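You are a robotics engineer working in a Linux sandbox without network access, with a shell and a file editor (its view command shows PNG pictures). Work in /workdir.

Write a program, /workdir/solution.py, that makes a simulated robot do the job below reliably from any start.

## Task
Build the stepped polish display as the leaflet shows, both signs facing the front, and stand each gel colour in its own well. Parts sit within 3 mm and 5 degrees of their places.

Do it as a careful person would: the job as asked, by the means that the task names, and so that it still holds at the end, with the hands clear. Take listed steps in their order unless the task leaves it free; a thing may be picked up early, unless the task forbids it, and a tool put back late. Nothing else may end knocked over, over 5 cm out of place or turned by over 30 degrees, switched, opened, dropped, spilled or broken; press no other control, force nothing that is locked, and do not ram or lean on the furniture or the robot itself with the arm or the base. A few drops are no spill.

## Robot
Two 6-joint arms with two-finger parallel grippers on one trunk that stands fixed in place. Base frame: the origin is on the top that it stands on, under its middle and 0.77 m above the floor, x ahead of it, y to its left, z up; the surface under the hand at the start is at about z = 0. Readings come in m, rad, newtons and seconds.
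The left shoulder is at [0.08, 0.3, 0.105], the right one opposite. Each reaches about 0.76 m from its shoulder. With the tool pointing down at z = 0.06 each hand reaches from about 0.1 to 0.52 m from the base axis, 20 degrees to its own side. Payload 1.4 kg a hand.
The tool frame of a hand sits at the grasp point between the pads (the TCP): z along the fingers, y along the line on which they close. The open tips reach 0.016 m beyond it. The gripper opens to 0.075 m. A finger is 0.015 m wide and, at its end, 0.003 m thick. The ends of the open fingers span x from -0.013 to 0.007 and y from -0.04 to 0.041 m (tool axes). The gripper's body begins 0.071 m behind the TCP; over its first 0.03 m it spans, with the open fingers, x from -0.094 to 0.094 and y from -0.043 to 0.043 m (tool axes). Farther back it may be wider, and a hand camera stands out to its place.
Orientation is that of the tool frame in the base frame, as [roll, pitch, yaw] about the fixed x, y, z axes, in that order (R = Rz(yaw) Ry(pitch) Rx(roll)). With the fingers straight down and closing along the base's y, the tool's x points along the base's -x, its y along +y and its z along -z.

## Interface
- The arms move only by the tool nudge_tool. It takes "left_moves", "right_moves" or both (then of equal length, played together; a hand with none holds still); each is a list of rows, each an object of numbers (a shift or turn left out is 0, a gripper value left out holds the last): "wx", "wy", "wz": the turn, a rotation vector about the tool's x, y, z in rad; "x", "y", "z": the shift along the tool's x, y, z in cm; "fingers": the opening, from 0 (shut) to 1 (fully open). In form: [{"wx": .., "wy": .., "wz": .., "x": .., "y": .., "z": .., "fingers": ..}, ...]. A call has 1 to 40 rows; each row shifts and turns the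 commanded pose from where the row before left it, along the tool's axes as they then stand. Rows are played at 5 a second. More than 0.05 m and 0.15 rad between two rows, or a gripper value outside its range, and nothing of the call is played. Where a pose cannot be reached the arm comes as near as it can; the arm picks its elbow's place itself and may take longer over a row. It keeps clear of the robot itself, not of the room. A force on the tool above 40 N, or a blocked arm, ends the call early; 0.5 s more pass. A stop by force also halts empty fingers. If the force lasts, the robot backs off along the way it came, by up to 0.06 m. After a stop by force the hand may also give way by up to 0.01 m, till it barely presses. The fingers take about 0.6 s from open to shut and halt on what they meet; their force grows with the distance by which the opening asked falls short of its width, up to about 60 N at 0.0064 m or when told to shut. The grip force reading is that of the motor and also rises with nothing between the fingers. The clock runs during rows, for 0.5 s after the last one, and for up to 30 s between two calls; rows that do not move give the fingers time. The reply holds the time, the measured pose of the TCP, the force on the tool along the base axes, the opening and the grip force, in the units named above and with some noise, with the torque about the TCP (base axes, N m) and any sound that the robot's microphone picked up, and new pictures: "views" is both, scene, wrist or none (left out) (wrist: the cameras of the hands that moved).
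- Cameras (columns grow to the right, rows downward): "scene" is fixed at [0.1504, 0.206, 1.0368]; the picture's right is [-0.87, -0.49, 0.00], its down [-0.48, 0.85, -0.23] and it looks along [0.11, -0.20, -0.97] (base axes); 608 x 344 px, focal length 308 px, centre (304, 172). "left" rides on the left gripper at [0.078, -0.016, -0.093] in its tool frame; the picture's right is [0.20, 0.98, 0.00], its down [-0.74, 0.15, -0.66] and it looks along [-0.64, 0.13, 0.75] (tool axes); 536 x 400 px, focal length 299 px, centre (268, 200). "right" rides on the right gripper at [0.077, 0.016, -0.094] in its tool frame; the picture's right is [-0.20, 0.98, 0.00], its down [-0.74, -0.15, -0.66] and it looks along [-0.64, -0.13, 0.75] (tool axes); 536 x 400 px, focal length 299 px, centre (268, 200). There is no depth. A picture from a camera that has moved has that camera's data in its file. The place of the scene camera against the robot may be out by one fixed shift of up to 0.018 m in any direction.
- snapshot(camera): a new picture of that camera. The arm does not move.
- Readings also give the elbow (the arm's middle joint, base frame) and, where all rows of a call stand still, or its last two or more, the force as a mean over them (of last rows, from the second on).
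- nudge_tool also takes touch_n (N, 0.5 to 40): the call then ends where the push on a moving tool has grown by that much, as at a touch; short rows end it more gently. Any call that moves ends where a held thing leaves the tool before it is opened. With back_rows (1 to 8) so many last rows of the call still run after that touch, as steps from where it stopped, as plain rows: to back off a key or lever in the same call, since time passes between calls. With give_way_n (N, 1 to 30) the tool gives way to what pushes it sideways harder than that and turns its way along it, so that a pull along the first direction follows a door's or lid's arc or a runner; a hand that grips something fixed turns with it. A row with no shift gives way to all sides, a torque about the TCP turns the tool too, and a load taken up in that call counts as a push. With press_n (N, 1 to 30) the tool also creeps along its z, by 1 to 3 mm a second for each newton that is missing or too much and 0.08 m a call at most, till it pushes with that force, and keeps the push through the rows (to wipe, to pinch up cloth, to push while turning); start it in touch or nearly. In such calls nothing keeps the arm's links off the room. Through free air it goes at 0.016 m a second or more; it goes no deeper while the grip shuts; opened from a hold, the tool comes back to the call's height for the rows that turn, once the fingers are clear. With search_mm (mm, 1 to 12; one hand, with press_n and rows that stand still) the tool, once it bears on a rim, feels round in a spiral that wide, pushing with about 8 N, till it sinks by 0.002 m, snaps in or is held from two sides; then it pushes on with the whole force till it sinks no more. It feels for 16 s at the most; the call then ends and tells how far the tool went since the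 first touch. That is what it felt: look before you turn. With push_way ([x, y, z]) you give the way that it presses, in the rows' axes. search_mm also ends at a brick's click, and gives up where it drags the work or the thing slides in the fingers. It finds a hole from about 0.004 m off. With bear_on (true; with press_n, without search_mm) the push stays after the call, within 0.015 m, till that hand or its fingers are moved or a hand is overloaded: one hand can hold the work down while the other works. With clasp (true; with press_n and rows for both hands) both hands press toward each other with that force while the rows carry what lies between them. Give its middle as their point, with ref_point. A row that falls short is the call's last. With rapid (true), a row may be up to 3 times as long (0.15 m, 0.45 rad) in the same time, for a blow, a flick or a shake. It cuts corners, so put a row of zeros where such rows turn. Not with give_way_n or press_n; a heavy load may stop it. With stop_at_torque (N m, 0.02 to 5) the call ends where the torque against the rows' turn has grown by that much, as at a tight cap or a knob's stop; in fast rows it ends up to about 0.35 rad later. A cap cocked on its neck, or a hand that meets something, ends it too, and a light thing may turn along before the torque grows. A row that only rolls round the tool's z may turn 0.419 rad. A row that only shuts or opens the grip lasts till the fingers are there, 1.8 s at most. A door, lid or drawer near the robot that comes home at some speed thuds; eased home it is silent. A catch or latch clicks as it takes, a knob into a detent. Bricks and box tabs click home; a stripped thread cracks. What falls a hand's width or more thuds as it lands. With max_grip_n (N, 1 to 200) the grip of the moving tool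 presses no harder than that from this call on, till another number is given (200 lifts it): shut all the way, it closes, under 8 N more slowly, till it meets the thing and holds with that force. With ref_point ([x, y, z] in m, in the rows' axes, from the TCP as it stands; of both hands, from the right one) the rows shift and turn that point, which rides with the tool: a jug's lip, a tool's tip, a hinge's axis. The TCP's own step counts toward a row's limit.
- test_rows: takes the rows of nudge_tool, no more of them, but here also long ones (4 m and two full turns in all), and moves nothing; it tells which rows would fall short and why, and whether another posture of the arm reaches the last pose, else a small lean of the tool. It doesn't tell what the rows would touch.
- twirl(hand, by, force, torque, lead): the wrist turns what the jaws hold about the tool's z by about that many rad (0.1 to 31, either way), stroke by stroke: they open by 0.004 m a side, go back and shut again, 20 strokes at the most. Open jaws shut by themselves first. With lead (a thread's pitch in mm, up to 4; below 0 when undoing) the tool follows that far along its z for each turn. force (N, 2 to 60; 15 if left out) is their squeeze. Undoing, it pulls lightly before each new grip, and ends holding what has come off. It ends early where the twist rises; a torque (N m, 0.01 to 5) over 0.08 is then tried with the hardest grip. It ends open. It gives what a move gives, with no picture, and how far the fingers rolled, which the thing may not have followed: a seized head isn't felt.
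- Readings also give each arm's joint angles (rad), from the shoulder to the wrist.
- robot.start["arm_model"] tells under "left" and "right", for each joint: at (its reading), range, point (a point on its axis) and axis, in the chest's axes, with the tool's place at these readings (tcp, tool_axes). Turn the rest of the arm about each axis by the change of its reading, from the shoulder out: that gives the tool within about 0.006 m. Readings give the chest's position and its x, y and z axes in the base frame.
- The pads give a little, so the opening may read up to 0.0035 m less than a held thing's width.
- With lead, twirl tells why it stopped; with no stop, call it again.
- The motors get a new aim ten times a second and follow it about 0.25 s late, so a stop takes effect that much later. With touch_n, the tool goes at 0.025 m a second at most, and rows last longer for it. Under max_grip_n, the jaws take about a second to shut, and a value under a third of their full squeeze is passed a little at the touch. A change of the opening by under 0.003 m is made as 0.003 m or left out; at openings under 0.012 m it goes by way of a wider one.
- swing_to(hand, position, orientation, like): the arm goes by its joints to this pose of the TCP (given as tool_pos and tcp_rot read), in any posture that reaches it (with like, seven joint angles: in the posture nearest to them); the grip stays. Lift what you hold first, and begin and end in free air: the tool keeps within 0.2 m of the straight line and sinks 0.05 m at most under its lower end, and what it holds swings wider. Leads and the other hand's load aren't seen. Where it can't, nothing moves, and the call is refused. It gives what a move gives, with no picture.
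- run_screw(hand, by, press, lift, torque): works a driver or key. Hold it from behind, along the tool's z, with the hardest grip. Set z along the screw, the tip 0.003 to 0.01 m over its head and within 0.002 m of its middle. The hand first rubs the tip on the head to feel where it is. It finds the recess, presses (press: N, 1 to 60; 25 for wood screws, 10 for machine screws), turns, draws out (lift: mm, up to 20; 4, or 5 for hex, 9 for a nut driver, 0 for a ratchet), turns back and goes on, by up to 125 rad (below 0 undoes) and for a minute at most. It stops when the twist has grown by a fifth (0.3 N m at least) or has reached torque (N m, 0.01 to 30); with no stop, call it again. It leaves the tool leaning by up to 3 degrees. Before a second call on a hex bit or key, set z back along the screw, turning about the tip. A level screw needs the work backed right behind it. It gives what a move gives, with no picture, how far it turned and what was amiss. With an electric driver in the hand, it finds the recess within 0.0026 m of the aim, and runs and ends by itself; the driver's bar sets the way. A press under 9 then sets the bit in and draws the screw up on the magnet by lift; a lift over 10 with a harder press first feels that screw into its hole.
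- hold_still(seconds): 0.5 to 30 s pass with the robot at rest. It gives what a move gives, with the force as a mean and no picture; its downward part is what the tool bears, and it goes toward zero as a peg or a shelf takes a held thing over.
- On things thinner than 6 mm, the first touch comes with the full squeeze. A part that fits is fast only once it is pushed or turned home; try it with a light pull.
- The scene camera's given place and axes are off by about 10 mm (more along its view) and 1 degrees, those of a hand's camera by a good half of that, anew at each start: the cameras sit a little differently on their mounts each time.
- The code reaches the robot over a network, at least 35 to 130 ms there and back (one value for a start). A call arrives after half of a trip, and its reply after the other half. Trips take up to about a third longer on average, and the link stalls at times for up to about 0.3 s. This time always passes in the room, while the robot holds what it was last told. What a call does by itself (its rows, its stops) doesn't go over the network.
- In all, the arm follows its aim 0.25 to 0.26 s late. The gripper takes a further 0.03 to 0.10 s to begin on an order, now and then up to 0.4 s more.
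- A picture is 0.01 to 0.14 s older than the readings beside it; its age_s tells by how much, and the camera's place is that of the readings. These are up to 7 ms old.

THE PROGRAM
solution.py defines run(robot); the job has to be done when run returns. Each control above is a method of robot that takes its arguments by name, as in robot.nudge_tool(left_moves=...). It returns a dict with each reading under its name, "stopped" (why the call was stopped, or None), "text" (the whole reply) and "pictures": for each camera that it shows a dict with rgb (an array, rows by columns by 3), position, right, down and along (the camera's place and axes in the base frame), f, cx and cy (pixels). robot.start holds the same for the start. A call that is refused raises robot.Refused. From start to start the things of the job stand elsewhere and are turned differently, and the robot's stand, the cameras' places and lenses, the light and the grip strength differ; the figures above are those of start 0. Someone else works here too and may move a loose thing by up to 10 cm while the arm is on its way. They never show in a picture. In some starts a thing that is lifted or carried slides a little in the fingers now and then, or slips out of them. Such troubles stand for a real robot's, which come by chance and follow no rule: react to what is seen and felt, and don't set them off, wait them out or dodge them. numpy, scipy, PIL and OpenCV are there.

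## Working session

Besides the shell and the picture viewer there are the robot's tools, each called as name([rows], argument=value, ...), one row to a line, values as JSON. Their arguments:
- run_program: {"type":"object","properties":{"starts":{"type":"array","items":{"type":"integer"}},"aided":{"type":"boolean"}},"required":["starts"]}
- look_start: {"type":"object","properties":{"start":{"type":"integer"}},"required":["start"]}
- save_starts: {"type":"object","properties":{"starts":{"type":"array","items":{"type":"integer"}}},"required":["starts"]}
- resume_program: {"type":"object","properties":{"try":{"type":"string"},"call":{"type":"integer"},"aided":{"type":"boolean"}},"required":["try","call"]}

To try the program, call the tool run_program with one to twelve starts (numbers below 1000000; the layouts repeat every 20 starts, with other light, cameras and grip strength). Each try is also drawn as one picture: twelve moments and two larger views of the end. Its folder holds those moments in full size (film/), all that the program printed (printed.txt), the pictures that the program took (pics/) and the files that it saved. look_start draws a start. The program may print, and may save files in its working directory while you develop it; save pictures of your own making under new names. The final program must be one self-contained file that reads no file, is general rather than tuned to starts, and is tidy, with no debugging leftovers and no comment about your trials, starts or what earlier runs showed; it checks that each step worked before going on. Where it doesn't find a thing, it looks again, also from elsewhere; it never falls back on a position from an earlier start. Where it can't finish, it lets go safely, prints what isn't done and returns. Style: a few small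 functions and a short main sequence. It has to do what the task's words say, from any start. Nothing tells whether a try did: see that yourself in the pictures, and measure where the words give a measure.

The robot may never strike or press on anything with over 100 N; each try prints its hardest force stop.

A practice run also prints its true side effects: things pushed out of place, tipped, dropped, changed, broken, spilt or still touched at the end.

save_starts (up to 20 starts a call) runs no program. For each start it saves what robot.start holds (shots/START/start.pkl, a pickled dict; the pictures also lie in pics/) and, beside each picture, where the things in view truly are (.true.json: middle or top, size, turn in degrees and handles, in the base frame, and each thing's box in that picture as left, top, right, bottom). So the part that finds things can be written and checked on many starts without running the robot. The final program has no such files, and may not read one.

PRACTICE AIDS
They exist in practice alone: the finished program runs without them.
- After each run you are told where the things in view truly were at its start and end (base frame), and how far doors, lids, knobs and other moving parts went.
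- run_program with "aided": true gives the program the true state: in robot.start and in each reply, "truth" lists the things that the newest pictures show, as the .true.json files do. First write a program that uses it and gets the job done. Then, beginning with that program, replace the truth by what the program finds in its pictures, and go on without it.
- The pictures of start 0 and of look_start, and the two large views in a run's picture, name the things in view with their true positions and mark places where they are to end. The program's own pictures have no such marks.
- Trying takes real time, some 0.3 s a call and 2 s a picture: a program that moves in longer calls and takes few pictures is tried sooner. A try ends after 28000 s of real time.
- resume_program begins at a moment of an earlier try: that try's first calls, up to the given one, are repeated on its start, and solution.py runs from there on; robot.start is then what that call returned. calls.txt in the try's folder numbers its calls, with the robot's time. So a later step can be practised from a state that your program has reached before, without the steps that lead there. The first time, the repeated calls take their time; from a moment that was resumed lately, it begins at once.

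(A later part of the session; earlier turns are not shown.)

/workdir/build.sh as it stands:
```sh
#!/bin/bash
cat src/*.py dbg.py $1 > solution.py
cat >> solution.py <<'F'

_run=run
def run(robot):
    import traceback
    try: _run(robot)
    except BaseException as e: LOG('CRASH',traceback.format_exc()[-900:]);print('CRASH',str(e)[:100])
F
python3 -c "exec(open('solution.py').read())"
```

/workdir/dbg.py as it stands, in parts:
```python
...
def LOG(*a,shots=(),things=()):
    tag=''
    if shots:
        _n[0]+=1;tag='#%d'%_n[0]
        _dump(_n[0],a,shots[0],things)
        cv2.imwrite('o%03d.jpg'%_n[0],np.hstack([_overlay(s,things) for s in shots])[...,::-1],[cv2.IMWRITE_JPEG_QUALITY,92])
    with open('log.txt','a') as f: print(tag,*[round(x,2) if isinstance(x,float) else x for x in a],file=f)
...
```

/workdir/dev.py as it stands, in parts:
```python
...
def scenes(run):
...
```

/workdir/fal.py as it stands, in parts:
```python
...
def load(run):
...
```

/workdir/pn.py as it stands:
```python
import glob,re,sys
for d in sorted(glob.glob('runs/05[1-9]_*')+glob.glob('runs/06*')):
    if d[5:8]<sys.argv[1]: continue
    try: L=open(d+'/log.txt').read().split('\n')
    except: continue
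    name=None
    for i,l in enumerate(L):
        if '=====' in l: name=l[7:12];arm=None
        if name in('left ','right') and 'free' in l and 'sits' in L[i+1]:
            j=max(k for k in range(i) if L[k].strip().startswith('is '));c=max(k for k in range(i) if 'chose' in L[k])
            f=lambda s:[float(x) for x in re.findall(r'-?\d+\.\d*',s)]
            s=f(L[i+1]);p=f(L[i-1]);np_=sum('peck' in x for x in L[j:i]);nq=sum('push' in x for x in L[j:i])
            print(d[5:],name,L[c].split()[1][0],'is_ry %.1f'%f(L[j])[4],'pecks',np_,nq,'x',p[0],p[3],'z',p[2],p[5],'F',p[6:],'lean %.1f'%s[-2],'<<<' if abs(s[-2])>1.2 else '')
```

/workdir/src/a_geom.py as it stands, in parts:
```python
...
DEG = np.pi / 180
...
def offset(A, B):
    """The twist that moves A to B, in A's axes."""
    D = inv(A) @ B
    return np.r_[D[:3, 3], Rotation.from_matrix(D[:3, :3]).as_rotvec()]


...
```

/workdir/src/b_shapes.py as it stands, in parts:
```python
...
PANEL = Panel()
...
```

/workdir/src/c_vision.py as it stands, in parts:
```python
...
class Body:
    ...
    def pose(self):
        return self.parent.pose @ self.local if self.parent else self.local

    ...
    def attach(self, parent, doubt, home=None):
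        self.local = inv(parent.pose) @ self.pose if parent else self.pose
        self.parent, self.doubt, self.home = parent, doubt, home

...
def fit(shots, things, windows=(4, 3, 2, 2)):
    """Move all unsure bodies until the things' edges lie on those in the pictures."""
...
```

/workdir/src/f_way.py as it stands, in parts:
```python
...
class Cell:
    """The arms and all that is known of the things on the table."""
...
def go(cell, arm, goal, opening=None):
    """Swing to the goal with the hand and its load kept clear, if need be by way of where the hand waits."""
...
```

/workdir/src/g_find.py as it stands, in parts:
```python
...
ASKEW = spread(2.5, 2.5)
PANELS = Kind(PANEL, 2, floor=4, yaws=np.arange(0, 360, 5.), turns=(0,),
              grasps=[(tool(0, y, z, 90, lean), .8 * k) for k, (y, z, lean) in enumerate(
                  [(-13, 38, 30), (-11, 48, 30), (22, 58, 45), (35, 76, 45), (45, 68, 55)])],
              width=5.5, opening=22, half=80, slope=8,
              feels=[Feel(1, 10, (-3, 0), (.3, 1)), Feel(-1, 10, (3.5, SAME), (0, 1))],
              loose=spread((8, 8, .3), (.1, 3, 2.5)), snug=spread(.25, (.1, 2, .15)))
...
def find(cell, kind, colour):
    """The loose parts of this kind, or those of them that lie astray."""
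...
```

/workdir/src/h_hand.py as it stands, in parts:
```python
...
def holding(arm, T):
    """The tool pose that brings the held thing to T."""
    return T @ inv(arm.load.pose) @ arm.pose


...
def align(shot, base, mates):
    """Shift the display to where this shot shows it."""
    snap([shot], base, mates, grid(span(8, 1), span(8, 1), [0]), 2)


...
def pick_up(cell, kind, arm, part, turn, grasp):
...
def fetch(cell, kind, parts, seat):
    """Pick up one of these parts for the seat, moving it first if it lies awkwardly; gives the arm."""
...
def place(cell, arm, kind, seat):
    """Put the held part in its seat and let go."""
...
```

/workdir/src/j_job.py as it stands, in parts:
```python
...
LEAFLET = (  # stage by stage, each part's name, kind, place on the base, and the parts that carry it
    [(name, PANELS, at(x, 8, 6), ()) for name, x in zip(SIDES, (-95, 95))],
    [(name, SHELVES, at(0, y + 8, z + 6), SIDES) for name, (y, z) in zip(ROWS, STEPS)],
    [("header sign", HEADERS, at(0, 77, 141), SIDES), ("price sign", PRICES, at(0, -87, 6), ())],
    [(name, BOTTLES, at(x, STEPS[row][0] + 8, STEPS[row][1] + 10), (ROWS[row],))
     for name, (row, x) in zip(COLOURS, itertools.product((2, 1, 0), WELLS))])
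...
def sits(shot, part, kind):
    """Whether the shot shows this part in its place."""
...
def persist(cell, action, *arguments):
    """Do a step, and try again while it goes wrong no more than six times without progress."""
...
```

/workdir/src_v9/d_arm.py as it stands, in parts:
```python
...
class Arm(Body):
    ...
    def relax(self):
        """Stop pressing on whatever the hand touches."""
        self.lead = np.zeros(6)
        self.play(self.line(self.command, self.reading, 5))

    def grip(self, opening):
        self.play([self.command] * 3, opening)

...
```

```bash
cd /workdir; python3 pn.py 045 | head -0; for d in runs/04[3-9]_* runs/051*; do grep -H "sits PANEL" $d/log.txt | awk '{gsub(/[\[\]]/," "); if ($(NF-1)>1.5 || $(NF-1)<-1.5) print $1}' | head -1; done; diff <(sed -n '/^def let_go/,/^def holding/p;/^def push_home/,/^def sound/p;/^def place/,$p' src_v9/h_hand.py) <(sed -n '/^def let_go/,/^def holding/p;/^def push_home/,/^def sound/p;/^def place/,$p' src/h_hand.py); diff <(sed -n '/^def let_go/,/^def holding/p;/^def push_home/,/^def sound/p' runs/052_start55/solution.py) <(sed -n '/^def let_go/,/^def holding/p;/^def push_home/,/^def sound/p' src/h_hand.py)
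```

```text
runs/046_start27/log.txt:
runs/046_start28/log.txt:
runs/048_start7/log.txt:
runs/048_start8/log.txt:
runs/048_start9/log.txt:
runs/049_start44/log.txt:
runs/049_start46/log.txt:
runs/049_start47/log.txt:
runs/051_start42/log.txt:
runs/051_start44/log.txt:
runs/051_start46/log.txt:
runs/051_start50/log.txt:Traceback (most recent call last):
  File "/workdir/pn.py", line 13, in <module>
    print(d[5:],name,L[c].split()[1][0],'is_ry %.1f'%f(L[j])[4],'pecks',np_,nq,'x',p[0],p[3],'z',p[2],p[5],'F',p[6:],'lean %.1f'%s[-2],'<<<' if abs(s[-2])>1.2 else '')
    ~~~~~^^^^^^^^^^^^^^^^^^^^^^^^^^^^^^^^^^^^^^^^^^^^^^^^^^^^^^^^^^^^^^^^^^^^^^^^^^^^^^^^^^^^^^^^^^^^^^^^^^^^^^^^^^^^^^^^^^^^^^^^^^^^^^^^^^^^^^^^^^^^^^^^^^^^^^^^^^^^^^
BrokenPipeError: [Errno 32] Broken pipe
```

```bash
cd /workdir; cp -r src src_v10; cat > ex24.py <<'E'

VAR=[0]
def let_go(arm, opening, doubt):
    panel=arm.load.shape is PANEL
    if not panel:
        arm.relax()
    arm.load.attach(None, doubt)
    arm.load = None
    if panel and VAR[0]==1:
        arm.grip(9.5);LOG('part open',arm.width)
    arm.grip(opening)
def run(robot):
    cell=Cell(robot)
    persist(cell,survey);persist(cell,take_stock);persist(cell,turn_base)
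    for name,kind,home,carriers in LEAFLET[0]:
        seat=functools.partial(seat_of,cell,kind,home,carriers)
        arm=fetch(cell,kind,find(cell,kind,None),seat());part=arm.load
        for k in range(8):
            VAR[0]=k%2
            place(cell,arm,kind,seat)
            part.attach(cell.base,kind.snug,home)
            if part in cell.loose: cell.loose.remove(part)
            cell.built[name]=part
            shot=cell.shot(arm);align(shot,cell.base,cell.display);fit([shot],cell.display)
            sits(shot,part,kind)
            LOG('RESULT',VAR[0],arm.name,offset(part.home,part.local)[4]/DEG)
            if k<7:
                part.attach(cell.base,ASKEW)
                grasp=PANELS.grasps[0][0]
                pick_up(cell,kind,arm,part,np.eye(4),grasp)
                cell.built.pop(name);cell.loose.append(part)
                go(cell,arm,holding(arm,pose([random.uniform(-20,0),-90,60])@seat()))
import random
E
./build.sh ex24.py
```

```text
(no output)
```

run_program(starts=[62,66,67,70,72])

```text
start 62: the program ran to its end; ended at 716 s after 643 calls; force stops 0; side effects: none; picture: runs/058_start62/film.png
truly, at the start (base frame, m): display base middle [0.289, 0.034, 0.008], turned -88.0 degrees; header sign middle [0.237, -0.473, 0.029], turned 179.0 degrees; price sign middle [0.379, 0.34, 0.022], turned -94.0 degrees; bottle shelf middle [0.175, 0.358, 0.02], turned -93.0 degrees; bottle shelf middle [0.248, 0.35, 0.02], turned -95.0 degrees; bottle shelf middle [0.32, 0.341, 0.02], turned -94.0 degrees; side panel middle [0.245, -0.423, 0.087], turned -91.0 degrees; side panel middle [0.246, -0.373, 0.087], turned -91.0 degrees; pink gel polish middle [0.304, -0.214, 0.04], turned -90.0 degrees; red gel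 polish middle [0.188, -0.272, 0.04], turned -90.0 degrees; orange gel polish middle [0.377, -0.16, 0.04], turned 147.0 degrees; yellow gel polish middle [0.246, -0.214, 0.04], turned -90.0 degrees; green gel polish middle [0.362, -0.272, 0.04], turned -90.0 degrees; teal gel polish middle [0.188, -0.156, 0.04], turned -90.0 degrees; blue gel polish middle [0.246, -0.272, 0.04], turned -90.0 degrees; purple gel polish middle [0.362, -0.214, 0.04], turned -90.0 degrees
truly, at the end (base frame, m): display base middle [0.254, 0.031, 0.008], turned -90.0 degrees; header sign middle [0.236, -0.473, 0.029], turned 179.0 degrees; price sign middle [0.379, 0.34, 0.022], turned -94.0 degrees; bottle shelf middle [0.175, 0.358, 0.02], turned -93.0 degrees; bottle shelf middle [0.248, 0.35, 0.02], turned -95.0 degrees; bottle shelf middle [0.32, 0.341, 0.02], turned -94.0 degrees; side panel middle [0.263, 0.126, 0.089], turned -90.0 degrees; side panel middle [0.262, -0.064, 0.089], turned -90.0 degrees; pink gel polish middle [0.304, -0.214, 0.04], turned -90.0 degrees; red gel polish middle [0.188, -0.272, 0.04], turned -90.0 degrees; orange gel polish middle [0.377, -0.16, 0.04], turned 147.0 degrees; yellow gel polish middle [0.246, -0.214, 0.04], turned -90.0 degrees; green gel polish middle [0.362, -0.272, 0.04], turned -90.0 degrees; teal gel polish middle [0.188, -0.156, 0.04], turned -90.0 degrees; purple gel polish middle [0.362, -0.214, 0.04], turned -90.0 degrees; white gel polish middle [0.246, -0.156, 0.04], turned -90.0 degrees

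start 66: the program ran to its end; ended at 657 s after 641 calls; force stops 0; side effects: none; picture: runs/058_start66/film.png
truly, at the start (base frame, m): display base middle [0.219, 0.047, 0.008], turned -70.0 degrees; header sign middle [0.268, -0.481, 0.029], turned -166.0 degrees; price sign middle [0.381, 0.356, 0.022], turned -86.0 degrees; bottle shelf middle [0.176, 0.345, 0.02], turned -85.0 degrees; bottle shelf middle [0.249, 0.347, 0.02], turned -87.0 degrees; bottle shelf middle [0.322, 0.349, 0.02], turned -86.0 degrees; side panel middle [0.264, -0.43, 0.087], turned -76.0 degrees; side panel middle [0.252, -0.382, 0.087], turned -76.0 degrees; pink gel polish middle [0.304, -0.214, 0.04], turned -90.0 degrees; red gel polish middle [0.188, -0.272, 0.04], turned -90.0 degrees; orange gel polish middle [0.362, -0.156, 0.04], turned -90.0 degrees; yellow gel polish middle [0.246, -0.214, 0.04], turned -90.0 degrees; green gel polish middle [0.354, -0.27, 0.04], turned -86.0 degrees; teal gel polish middle [0.188, -0.156, 0.04], turned -90.0 degrees; blue gel polish middle [0.246, -0.272, 0.04], turned -90.0 degrees; purple gel polish middle [0.347, -0.207, 0.04], turned 171.0 degrees
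truly, at the end (base frame, m): display base middle [0.256, 0.032, 0.008], turned -91.0 degrees; header sign middle [0.268, -0.48, 0.029], turned -166.0 degrees; price sign middle [0.381, 0.356, 0.022], turned -86.0 degrees; bottle shelf middle [0.176, 0.345, 0.02], turned -85.0 degrees; bottle shelf middle [0.249, 0.347, 0.02], turned -87.0 degrees; bottle shelf middle [0.322, 0.349, 0.02], turned -86.0 degrees; side panel middle [0.264, -0.063, 0.089], turned -91.0 degrees; side panel middle [0.266, 0.127, 0.089], turned -91.0 degrees; pink gel polish middle [0.304, -0.214, 0.04], turned -90.0 degrees; red gel polish middle [0.188, -0.272, 0.04], turned -90.0 degrees; orange gel polish middle [0.362, -0.156, 0.04], turned -90.0 degrees; yellow gel polish middle [0.246, -0.214, 0.04], turned -90.0 degrees; green gel polish middle [0.354, -0.27, 0.04], turned -86.0 degrees; teal gel polish middle [0.188, -0.156, 0.04], turned -90.0 degrees; blue gel polish middle [0.246, -0.272, 0.04], turned -90.0 degrees; purple gel polish middle [0.347, -0.207, 0.04], turned 171.0 degrees

start 67: the program ran to its end; ended at 732 s after 681 calls; force stops 0; side effects: none; picture: runs/058_start67/film.png
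truly, at the start (base frame, m): display base middle [0.31, -0.004, 0.008], turned 94.0 degrees; header sign middle [0.274, -0.51, 0.029], turned 180.0 degrees; price sign middle [0.381, 0.291, 0.022], turned -88.0 degrees; bottle shelf middle [0.176, 0.285, 0.02], turned -87.0 degrees; bottle shelf middle [0.249, 0.286, 0.02], turned -89.0 degrees; bottle shelf middle [0.322, 0.286, 0.02], turned -87.0 degrees; side panel middle [0.282, -0.46, 0.087], turned -90.0 degrees; side panel middle [0.282, -0.41, 0.087], turned -90.0 degrees; pink gel polish middle [0.308, -0.26, 0.04], turned -89.0 degrees; red gel polish middle [0.193, -0.32, 0.04], turned -89.0 degrees; orange gel polish middle [0.365, -0.201, 0.04], turned -89.0 degrees; yellow gel polish middle [0.25, -0.261, 0.04], turned -89.0 degrees; green gel polish middle [0.367, -0.317, 0.04], turned -89.0 degrees; teal gel polish middle [0.191, -0.204, 0.04], turned -89.0 degrees; blue gel polish middle [0.251, -0.319, 0.04], turned -89.0 degrees; purple gel polish middle [0.366, -0.259, 0.04], turned -89.0 degrees
truly, at the end (base frame, m): display base middle [0.251, -0.002, 0.008], turned -90.0 degrees; header sign middle [0.274, -0.51, 0.029], turned -180.0 degrees; price sign middle [0.381, 0.291, 0.022], turned -88.0 degrees; bottle shelf middle [0.176, 0.285, 0.02], turned -87.0 degrees; bottle shelf middle [0.249, 0.286, 0.02], turned -89.0 degrees; bottle shelf middle [0.322, 0.286, 0.02], turned -87.0 degrees; side panel middle [0.26, -0.097, 0.089], turned -90.0 degrees; side panel middle [0.259, 0.093, 0.089], turned -90.0 degrees; pink gel polish middle [0.308, -0.26, 0.04], turned -89.0 degrees; red gel polish middle [0.193, -0.32, 0.04], turned -89.0 degrees; orange gel polish middle [0.365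, -0.201, 0.04], turned -89.0 degrees; yellow gel polish middle [0.25, -0.261, 0.04], turned -89.0 degrees; green gel polish middle [0.367, -0.317, 0.04], turned -89.0 degrees; teal gel polish middle [0.191, -0.204, 0.04], turned -89.0 degrees; blue gel polish middle [0.251, -0.319, 0.04], turned -89.0 degrees; purple gel polish middle [0.366, -0.259, 0.04], turned -89.0 degrees

start 70: the program ran to its end; ended at 714 s after 651 calls; force stops 0; side effects: none; picture: runs/058_start70/film.png
truly, at the start (base frame, m): display base middle [0.293, 0.039, 0.008], turned -80.0 degrees; header sign middle [0.282, -0.462, 0.029], turned 179.0 degrees; price sign middle [0.381, 0.318, 0.022], turned -89.0 degrees; bottle shelf middle [0.176, 0.319, 0.02], turned -88.0 degrees; bottle shelf middle [0.249, 0.317, 0.02], turned -90.0 degrees; bottle shelf middle [0.322, 0.314, 0.02], turned -89.0 degrees; side panel middle [0.291, -0.412, 0.087], turned -91.0 degrees; side panel middle [0.292, -0.362, 0.087], turned -91.0 degrees; pink gel polish middle [0.313, -0.225, 0.04], turned 7.0 degrees; red gel polish middle [0.188, -0.272, 0.04], turned -90.0 degrees; orange gel polish middle [0.356, -0.167, 0.04], turned -173.0 degrees; yellow gel polish middle [0.246, -0.214, 0.04], turned -90.0 degrees; green gel polish middle [0.362, -0.272, 0.04], turned -90.0 degrees; teal gel polish middle [0.188, -0.156, 0.04], turned -90.0 degrees; blue gel polish middle [0.24, -0.259, 0.04], turned 104.0 degrees; purple gel polish middle [0.362, -0.214, 0.04], turned -90.0 degrees
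truly, at the end (base frame, m): display base middle [0.254, 0.033, 0.008], turned -91.0 degrees; header sign middle [0.281, -0.461, 0.029], turned 179.0 degrees; price sign middle [0.381, 0.318, 0.022], turned -89.0 degrees; bottle shelf middle [0.176, 0.319, 0.02], turned -88.0 degrees; bottle shelf middle [0.249, 0.317, 0.02], turned -90.0 degrees; bottle shelf middle [0.322, 0.314, 0.02], turned -89.0 degrees; side panel middle [0.261, -0.062, 0.089], turned -90.0 degrees; side panel middle [0.263, 0.128, 0.089], turned -91.0 degrees; pink gel polish middle [0.313, -0.225, 0.04], turned 7.0 degrees; orange gel polish middle [0.356, -0.167, 0.04], turned -173.0 degrees; yellow gel polish middle [0.246, -0.214, 0.04], turned -90.0 degrees; green gel polish middle [0.362, -0.272, 0.04], turned -90.0 degrees; blue gel polish middle [0.24, -0.259, 0.04], turned 104.0 degrees; purple gel polish middle [0.362, -0.214, 0.04], turned -90.0 degrees; white gel polish middle [0.246, -0.156, 0.04], turned -90.0 degrees; grey gel polish middle [0.304, -0.272, 0.04], turned -90.0 degrees

start 72: the program ran to its end; ended at 746 s after 711 calls; force stops 0; side effects: none; picture: runs/058_start72/film.png
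truly, at the start (base frame, m): display base middle [0.248, 0.031, 0.008], turned 91.0 degrees; header sign middle [0.3, -0.479, 0.029], turned -177.0 degrees; price sign middle [0.439, 0.315, 0.022], turned -87.0 degrees; bottle shelf middle [0.234, 0.307, 0.02], turned -86.0 degrees; bottle shelf middle [0.307, 0.308, 0.02], turned -88.0 degrees; bottle shelf middle [0.38, 0.309, 0.02], turned -87.0 degrees; side panel middle [0.306, -0.429, 0.087], turned -87.0 degrees; side panel middle [0.303, -0.379, 0.087], turned -87.0 degrees; pink gel polish middle [0.354, -0.214, 0.04], turned -90.0 degrees; red gel polish middle [0.238, -0.272, 0.04], turned -90.0 degrees; orange gel polish middle [0.423, -0.149, 0.04], turned -61.0 degrees; yellow gel polish middle [0.296, -0.214, 0.04], turned -90.0 degrees; green gel polish middle [0.412, -0.272, 0.04], turned -90.0 degrees; teal gel polish middle [0.238, -0.156, 0.04], turned -90.0 degrees; blue gel polish middle [0.296, -0.272, 0.04], turned -90.0 degrees; purple gel polish middle [0.412, -0.214, 0.04], turned -90.0 degrees
truly, at the end (base frame, m): display base middle [0.26, 0.045, 0.008], turned -87.0 degrees; header sign middle [0.3, -0.479, 0.029], turned -177.0 degrees; bottle shelf middle [0.234, 0.307, 0.02], turned -86.0 degrees; bottle shelf middle [0.307, 0.308, 0.02], turned -88.0 degrees; bottle shelf middle [0.38, 0.309, 0.02], turned -87.0 degrees; side panel middle [0.282, -0.079, 0.083], turned -87.0 degrees; side panel middle [0.262, 0.14, 0.089], turned -87.0 degrees; pink gel polish middle [0.353, -0.231, 0.04], turned -87.0 degrees; red gel polish middle [0.24, -0.293, 0.04], turned -88.0 degrees; orange gel polish middle [0.419, -0.163, 0.04], turned -58.0 degrees; yellow gel polish middle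 [0.295, -0.233, 0.04], turned -88.0 degrees; green gel polish middle [0.414, -0.287, 0.04], turned -87.0 degrees; teal gel polish middle [0.272, -0.159, 0.02], turned -42.0 degrees; blue gel polish middle [0.298, -0.291, 0.04], turned -88.0 degrees; purple gel polish middle [0.411, -0.229, 0.04], turned -87.0 degrees; white gel polish middle [0.295, -0.176, 0.04], turned -85.0 degrees
```

```bash
cd /workdir; for d in runs/058_*; do echo $d; grep -h "RESULT\|CRASH\|FAILED" $d/log.txt | awk '{printf "%s%s:%s ", $2,substr($3,1,1),$4}'; echo; done; grep -h "part open" runs/058_*/log.txt | awk '{printf "%s ",$3}'; grep -n "RESULT" runs/058_start72/log.txt | tail -9
```

```text
runs/058_start62
0r:-0.05 1r:-0.05 0r:-0.03 1r:-3.8 0r:-0.05 1r:0.01 0r:0.03 1r:-0.08 0r:-0.04 1r:0.12 0r:0.1 1r:0.15 0r:0.25 1r:0.17 0r:0.21 1r:0.17 
runs/058_start66
0r:-0.0 1r:-0.08 0r:0.04 1r:-0.04 0r:0.0 1r:-0.01 0r:0.03 1r:0.02 0r:0.18 1r:0.16 0r:-4.09 1r:0.12 0r:0.16 1r:0.12 0r:0.19 1r:0.16 
runs/058_start67
0r:-0.11 1r:-0.06 0r:-0.01 1r:-0.03 0r:-0.09 1r:-0.02 0r:-0.1 1r:-0.03 0r:-0.0 1r:0.13 0r:0.11 1r:-0.03 0r:-3.94 1r:0.18 0r:0.16 1r:0.13 
runs/058_start70
0r:-0.07 1r:0.04 0r:-0.01 1r:-2.78 0r:-0.04 1r:-0.1 0r:-0.04 1r:-0.04 0r:0.19 1r:0.16 0r:-2.29 1r:0.07 0r:0.11 1r:0.16 0r:0.19 1r:0.04 
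runs/058_start72
0r:-0.06 1r:-0.06 0r:-0.08 1r:-0.07 0r:0.01 1r:-0.04 0r:4.1 1r:-2.94 0r:0.1 1r:0.07 0r:0.04 1r:0.07 0r:0.17 1r:0.26 0r:-0.03 1r:0.06 
8.7 8.7 8.7 9.0 9.0 9.0 9.0 8.7 8.6 8.6 8.8 8.6 8.4 8.4 8.4 8.6 10.1 9.0 9.0 10.1 8.6 10.1 9.0 10.1 10.2 8.8 10.3 10.2 8.8 8.8 8.8 8.8 10.1 10.1 10.1 10.1 8.6 8.6 8.8 10.1 188: RESULT 1 right -2.94
207: RESULT 0 right 0.1
228: RESULT 1 right 0.07
246: RESULT 0 right 0.04
266: RESULT 1 right 0.07
284: RESULT 0 right 0.17
365: RESULT 1 right 0.26
387: RESULT 0 right -0.03
407: RESULT 1 right 0.06
```

```bash
cd /workdir; sed -n '266,410p' runs/058_start72/log.txt | cut -c1-150 | grep -v "held\|^#.* align"; cat runs/058_start72/printed.txt | tail -5
```

```text
 RESULT 1 right 0.07
#92 reach (266.3 -66.8 6.8 y-90.7 t0.2) 0.86 347
#93 reach (267.2 -66.9 6.4 y-90.6 t0.4) 0.86 334
   over [ -7.37   0.13 -12.41  -0.11  -0.06   0.04]
   down [-0.36 -0.81  0.41 -0.11 -0.18  0.25]
 take 5.5 [-0.12  0.    0.42 -0.2  -0.01  0.19]
 chose right -2.82 (252.8 -64.8 43.5 y179.4 t149.4)
    is [ 1.88  0.67 25.27 -0.22 -0.18  0.54]
    is [ 0.45 -3.14 19.76 -3.29 -0.07  0.31]
     peck 1 10 [-0.36 -3.36 -1.49] [-0. -3.] [-0.3 -0.2  0. ]
     peck -1 10 [ 0.27  1.67 -4.6 ] [-0.36  3.5 ] [1.3 1.  0.3]
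   push [-0.14  2.17 -0.24] [ 0.17  2.17 -0.72] [-0.3  0.5  0.3]
   sits PANEL 0.9 336 0.58 [ 0.03  0.01 -0.02  0.05  0.17 -0.03]
 RESULT 0 right 0.17
#99 reach (266.7 -67.1 6.8 y-90.9 t0.2) 0.88 339
#100 reach (266.9 -66.9 6.6 y-90.8 t0.4) 0.88 334
   over [ -6.94  -0.25 -12.62   0.2    0.03  -0.06]
   down [-0.81  0.34  0.24  0.15 -0.08  0.05]
 take 5.5 [ 0.08  0.14  0.98  0.09 -0.09  0.05]
 chose right -2.82 (253.5 -66.2 42.9 y179.2 t149.3)
    is [ 18.58  -4.55  31.4  -28.81  -1.24  -4.  ]
    is [ 0.23 -4.07 15.63 -3.24 -0.72  0.42]
     peck 1 10 [-3.79 -2.28  0.53] [-0.01 -3.  ] [-0.2 -0.2 -0.6]
       seen [-4.6  -4.14  0.1 ]
     peck 1 10 [-1.35 -2.82 -0.03] [-0.29 -3.09] [ 1.1 -0.1 -0.1]
     peck 1 10 [-1.96 -2.85  0.05] [ 0.58 -2.99] [-0.2  0.1 -0.2]
       seen [-1.91 -4.35  0.15]
     peck 1 10 [-2.28 -2.85  0.32] [-0.58 -2.87] [-0.1 -0.5 -0.3]
     peck 1 10 [-1.65 -4.28  0.3 ] [ 0.14 -3.25] [ 0.7 -0.7 -0.3]
       seen [-3.   -5.33  0.16]
     peck 1 10 [-0.67 -2.73  0.03] [ 0.5  -2.76] [-0.2  0.7  0.7]
     peck 1 10 [-3.29 -3.15  0.01] [-1.   -3.08] [-0.9 -0.2  0.2]
       seen [-3.48 -5.18 -0.06]
     peck 1 10 [-0.48 -3.63  0.43] [ 0.98 -3.16] [ 0.4  0.5 -0.5]
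     peck 1 10 [-2.76 -3.72 -0.08] [-0.41 -2.66] [0.4 0.2 0.3]
       seen [-2.16 -5.09 -0.04]
     peck 1 10 [-2.59 -3.29 -0.01] [-0.49 -3.35] [ 0.   0.3 -0.9]
     peck 1 10 [-0.81 -2.98  0.05] [ 1.2  -2.83] [-0.4 -0.4  0.5]
       seen [-2.12 -4.4   0.13]
     peck 1 10 [-2.93 -3.12  0.24] [-1.34 -2.87] [ 0.3 -0.4  1. ]
     peck 1 10 [-0.5  -3.75  0.46] [ 0.72 -3.38] [-0.2  0.8  0.2]
       seen [-1.8  -5.35  0.04]
     peck 1 10 [-1.16 -2.45  0.19] [ 0.32 -2.56] [ 0.6 -0.1 -1.1]
     peck 1 10 [-1.47 -3.41  0.07] [-1.29 -3.27] [0.3 0.5 0.6]
       seen [-1.73 -5.11  0.13]
     peck 1 10 [ 0.49 -3.09  0.18] [ 1.61 -3.07] [ 0.3  0.2 -0.7]
    is [-6.95 -7.82 27.65 -0.2   0.7   0.42]
    is [-0.45 -6.67 21.28 -2.95  0.21 -0.03]
     peck 1 10 [-1.49 -1.71 -0.13] [-0. -3.] [0.6 0.1 0. ]
       seen [-1.79 -3.33  0.29]
     peck 1 10 [-0.4  -3.03  0.04] [-0.41 -3.13] [ 0.5 -0.2  0.4]
     peck 1 10 [ 0.62 -3.25  0.43] [ 0.84 -2.98] [-0.1  1.2  0.2]
       seen [-0.57 -4.48  0.08]
     peck 1 10 [-1.52 -3.45  0.37] [-0.83 -2.81] [0.6 1.4 0.8]
     peck 1 10 [ 0.48 -1.99  0.66] [ 0.21 -3.35] [-0.7  1.1  1.9]
       seen [-1.2  -3.19  0.06]
     peck 1 10 [ 3.74 -3.84 -2.47] [ 0.72 -2.66] [-1.3 -0.7 -0.6]
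     peck -1 10 [ 6.36  2.52 -4.48] [3.74 3.5 ] [ 0.6 -0.1 -1.4]
   push [ 7.59  2.47 -2.34] [ 6.73  2.47 -2.37] [-0.4 -0.1 -0.5]
 part open 8.8
   sits PANEL 0.87 371 6.58 [-0.12 -1.31 -6.42  0.02  0.26 -0.19]
 RESULT 1 right 0.26
#134 reach (272.3 -80.4 1.1 y-89.3 t0.2) 0.9 343
#135 reach (273.5 -80.5 0.9 y-89.3 t0.5) 0.86 332
   over [ -6.44  -1.02 -11.39   0.27   0.14  -0.03]
   down [ 0.52  0.29  0.2  -0.14 -0.15  0.2 ]
 take 5.5 [ 0.38  0.58  0.38 -0.2  -0.15  0.2 ]
 chose right -2.84 (261.5 -74.5 43.5 y-179.3 t149.2)
    is [ 4.55 -7.13 25.63 -0.43 -0.37 -2.18]
    is [ 1.39 -6.26 18.82 -3.49 -0.16  0.22]
     peck 1 10 [-2.02 -1.5   0.  ] [-0.01 -3.  ] [0.6 0.6 0.2]
       seen [-2.99 -1.89  0.05]
     peck 1 10 [ 0.3  -3.52 -2.96] [-0.29 -3.09] [ 0.6  0.1 -0.5]
     peck -1 10 [-0.02  3.63 -5.21] [0.32 3.5 ] [-0.1 -0.1 -0.3]
   push [ 0.63  3.84 -3.77] [ 0.57  3.84 -2.95] [ 0.   1.2 -1. ]
   sits PANEL 0.87 333 5.51 [ 0.27  2.55 -4.22 -0.32 -0.03  0.19]
 RESULT 0 right -0.03
 go right (268.9 -75.5 70.2 y-177.1 t148.9) (266.2 -76.5 89.8 y-177.0 t150.3) 0.67
#143 reach (279.8 -77.8 1.3 y-86.8 t0.2) 0.9 341
#144 reach (280.9 -77.8 0.9 y-86.7 t0.4) 0.85 329
   over [ -5.68  -0.64 -11.96   0.03   0.37   0.25]
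   down [-1.56  0.45 -2.01 -0.14 -0.2   0.12]
 take 5.2 [-2.07  0.36 -1.3  -0.2  -0.32  0.33]
 chose right -2.86 (265.1 -76.2 46.2 y-177.2 t149.0)
    is [ 3.42 -6.58 28.75 -0.28 -0.04 -0.08]
    is [ 0.14 -4.63 18.96 -3.23 -0.11  0.68]
     peck 1 10 [-0.68 -2.89 -2.79] [-0.01 -3.  ] [-0.2 -0.6  0.4]
     peck -1 10 [ 0.29  4.32 -5.17] [-0.67  3.5 ] [ 0.5  0.1 -0.1]
   push [ 0.76  4.46 -3.99] [ 0.79  4.46 -3.5 ] [ 0.5 -0.5 -0.6]
 part open 10.1
   sits PANEL 0.86 332 4.47 [ 0.26  2.97 -4.23  0.27  0.06  0.14]
 RESULT 1 right 0.06
```

View /workdir/runs/058_start72/film.png

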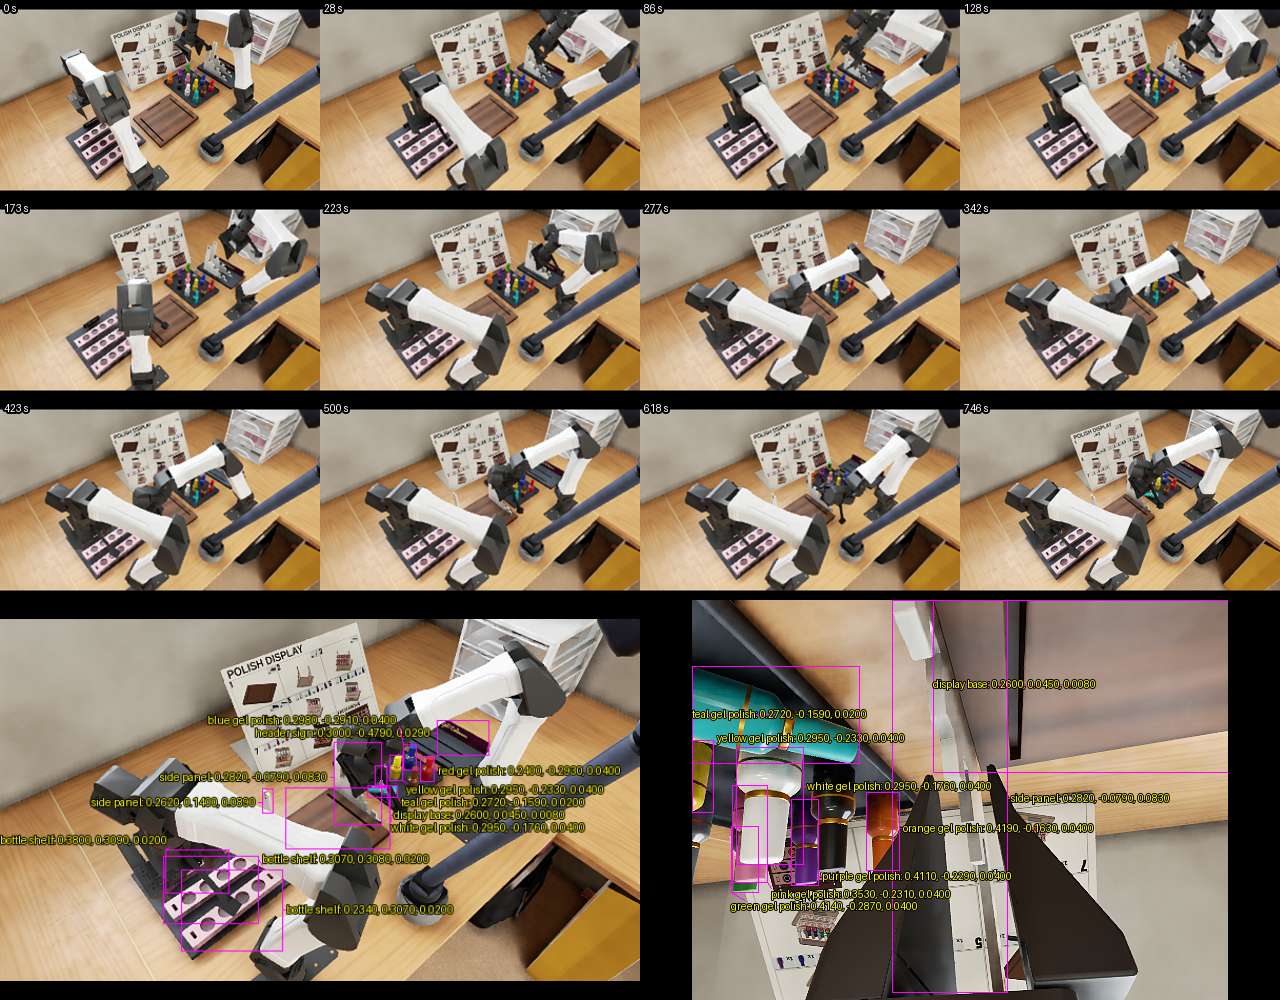

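```bash
cd /workdir; cat > su.py <<'E'
import pickle,glob,sys,numpy as np
def ds(run):
    f=open(run+'/scenes.pkl','rb')
    while True:
        try: yield pickle.load(f)
        except EOFError: return
for run in sorted(glob.glob('runs/05[6-8]_*')):
    by={}
    for d in ds(run):
        if d['text']=='align':
            t=[d['bodies'][i] for i in d['things'][:-1]]
            s=sum(b[6]*b[7] for b in t)/max(sum(b[7] for b in t),100)
            by.setdefault(d['bodies'][d['things'][-1]][2][:3]+(str(len(t)) if len(t)<3 else ''),[]).append(s)
    print(run[5:],' '.join('%s %.2f'%(k,min(v)) for k,v in by.items()))
E
python3 su.py
```

```text
056_start54 PAN1 0.98 PAN2 1.00 SHE 0.95 HEA 0.87 PRI 0.89 BOT 0.85
056_start60 PAN1 0.92 PAN2 0.98 SHE 0.91 HEA 0.93 PRI 0.90 BOT 0.86
056_start62 PAN1 0.96 PAN2 0.68 SHE 0.96 HEA 0.90 PRI 0.88 BOT 0.73
056_start63 PAN1 0.95 PAN2 0.99 SHE 0.94 HEA 0.93 PRI 0.87 BOT 0.89
056_start64 PAN1 0.96 PAN2 0.98 SHE 0.95 HEA 0.91 PRI 0.92 BOT 0.85
056_start65 PAN1 0.96 PAN2 0.98 SHE 0.91 HEA 0.92 PRI 0.88 BOT 0.87
056_start66 PAN1 0.98 PAN2 0.98 SHE 0.95 HEA 0.94 PRI 0.90 BOT 0.87
056_start67 PAN1 0.99 PAN2 0.96 SHE 0.94 HEA 0.95 PRI 0.83 BOT 0.87
056_start68 PAN1 0.98 PAN2 0.97 SHE 0.93 HEA 0.94 PRI 0.92 BOT 0.86
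056_start69 PAN1 1.00 PAN2 1.00 SHE 0.90 HEA 0.97 PRI 0.93 BOT 0.82
057_start68 PAN1 0.99 PAN2 1.00 SHE 0.95 HEA 0.94 PRI 0.89 BOT 0.86
057_start70 PAN1 0.99 PAN2 0.98 SHE 0.90 HEA 0.92 PRI 0.94 BOT 0.83
057_start71 PAN1 1.00 PAN2 0.82 SHE 0.98 HEA 0.94 PRI 0.93 BOT 0.87
057_start72 PAN1 0.51
057_start73 PAN1 0.99 PAN2 0.99 SHE 0.95 HEA 0.92 PRI 0.90 BOT 0.86
057_start74 PAN1 0.94 PAN2 1.00 SHE 0.97 HEA 0.97 PRI 0.84 BOT 0.78
057_start75 PAN1 0.99 PAN2 0.97 SHE 0.94 HEA 0.95 PRI 0.91 BOT 0.84
057_start76 PAN1 0.98 PAN2 1.00 SHE 0.92 HEA 0.95 PRI 0.91 BOT 0.88
057_start77 PAN1 0.97 PAN2 0.99 SHE 0.94 HEA 0.93 PRI 0.90 BOT 0.87
057_start78 PAN1 0.98 PAN2 0.99 SHE 0.94 HEA 0.94 PRI 0.87 BOT 0.86
057_start79 PAN1 0.98 PAN2 0.71 SHE 0.87 HEA 0.94 PRI 0.93 BOT 0.88
057_start88 PAN1 0.99 PAN2 1.00 SHE 0.95 HEA 0.94
058_start62 PAN1 0.95 PAN2 0.65
058_start66 PAN1 0.97 PAN2 0.95
058_start67 PAN1 0.98 PAN2 0.89
058_start70 PAN1 0.93 PAN2 0.92
058_start72 PAN1 0.91 PAN2 0.53
```

```bash
cd /workdir; cat > su2.py <<'E'
from su import ds
import sys
for run in sys.argv[1:]:
    o=[]
    for d in ds('runs/'+run):
        if d['text']=='align':
            t=[d['bodies'][i] for i in d['things'][:-1]]
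            s=sum(b[6]*b[7] for b in t)/max(sum(b[7] for b in t),100)
            o.append('%s%.2f'%('#%d:'%d['k'] if s<.8 else '',s))
    print(run,' '.join(o))
E
sed -i 's/^for run in sorted(glob.glob(.runs\/05\[6-8\]_\*.)):/for run in sorted(glob.glob("runs\/"+sys.argv[1]+"_*")) if __name__=="__main__" else ():/' su.py; python3 su2.py 056_start62 057_start79 058_start62 058_start72
```

```text
056_start62 0.97 0.96 1.00 0.99 #40:0.68 #42:0.68 1.00 0.98 0.98 0.97 0.96 0.98 0.90 0.95 0.90 0.91 0.88 0.94 0.93 0.93 0.93 0.93 0.93 #120:0.79 #122:0.78 #128:0.73 #130:0.73 0.83 0.82 0.84 0.86 0.89 0.90 0.88 0.87 0.88 0.87 0.84 0.86 0.87 0.85 0.87 0.85 0.87 0.85
057_start79 0.98 0.98 1.00 0.98 #35:0.71 1.00 0.99 1.00 0.99 0.87 0.87 0.91 0.95 0.97 0.94 0.94 0.95 0.94 0.96 0.95 0.94 0.93 0.94 0.95 0.95 0.93 0.94 0.92 0.91 0.92 0.92 0.91 0.91 0.90 0.90 0.89 0.92 0.92 0.94 0.92 0.92 0.92 0.90 0.89 0.90 0.92 0.92 0.89 0.89 0.88
058_start62 0.97 0.96 0.95 0.95 0.96 0.98 0.97 0.96 0.98 0.99 0.99 0.97 1.00 0.98 0.99 0.97 0.97 #67:0.65 #69:0.66 0.97 0.98 0.97 0.99 0.98 0.98 0.89 0.98 1.00 0.96 0.97 0.91 0.99 0.98 0.96
058_start72 0.98 1.00 0.99 1.00 0.99 0.96 0.94 0.98 0.95 0.97 1.00 0.98 1.00 0.98 0.91 0.98 1.00 0.99 0.99 0.99 1.00 1.00 1.00 1.00 1.00 1.00 0.99 #105:0.60 #107:0.63 #109:0.53 #111:0.55 #113:0.69 #115:0.55 #117:0.56 #119:0.72 #121:0.69 #123:0.63 #125:0.54 #127:0.60 #129:0.55 #131:0.65 #133:0.75 0.83 0.83 #142:0.55 0.85 #149:0.74
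```

```bash
cd /workdir; python3 - <<'E'
import cv2,numpy as np
ims=[cv2.imread(f'runs/{r}/o{k:03d}.jpg') for r,k in (('056_start62',40),('056_start62',128),('057_start79',35),('058_start72',105))]
cv2.imwrite('v/m.png',np.vstack([np.hstack(ims[:2]),np.hstack(ims[2:])]))
E
```

```text
(no output)
```

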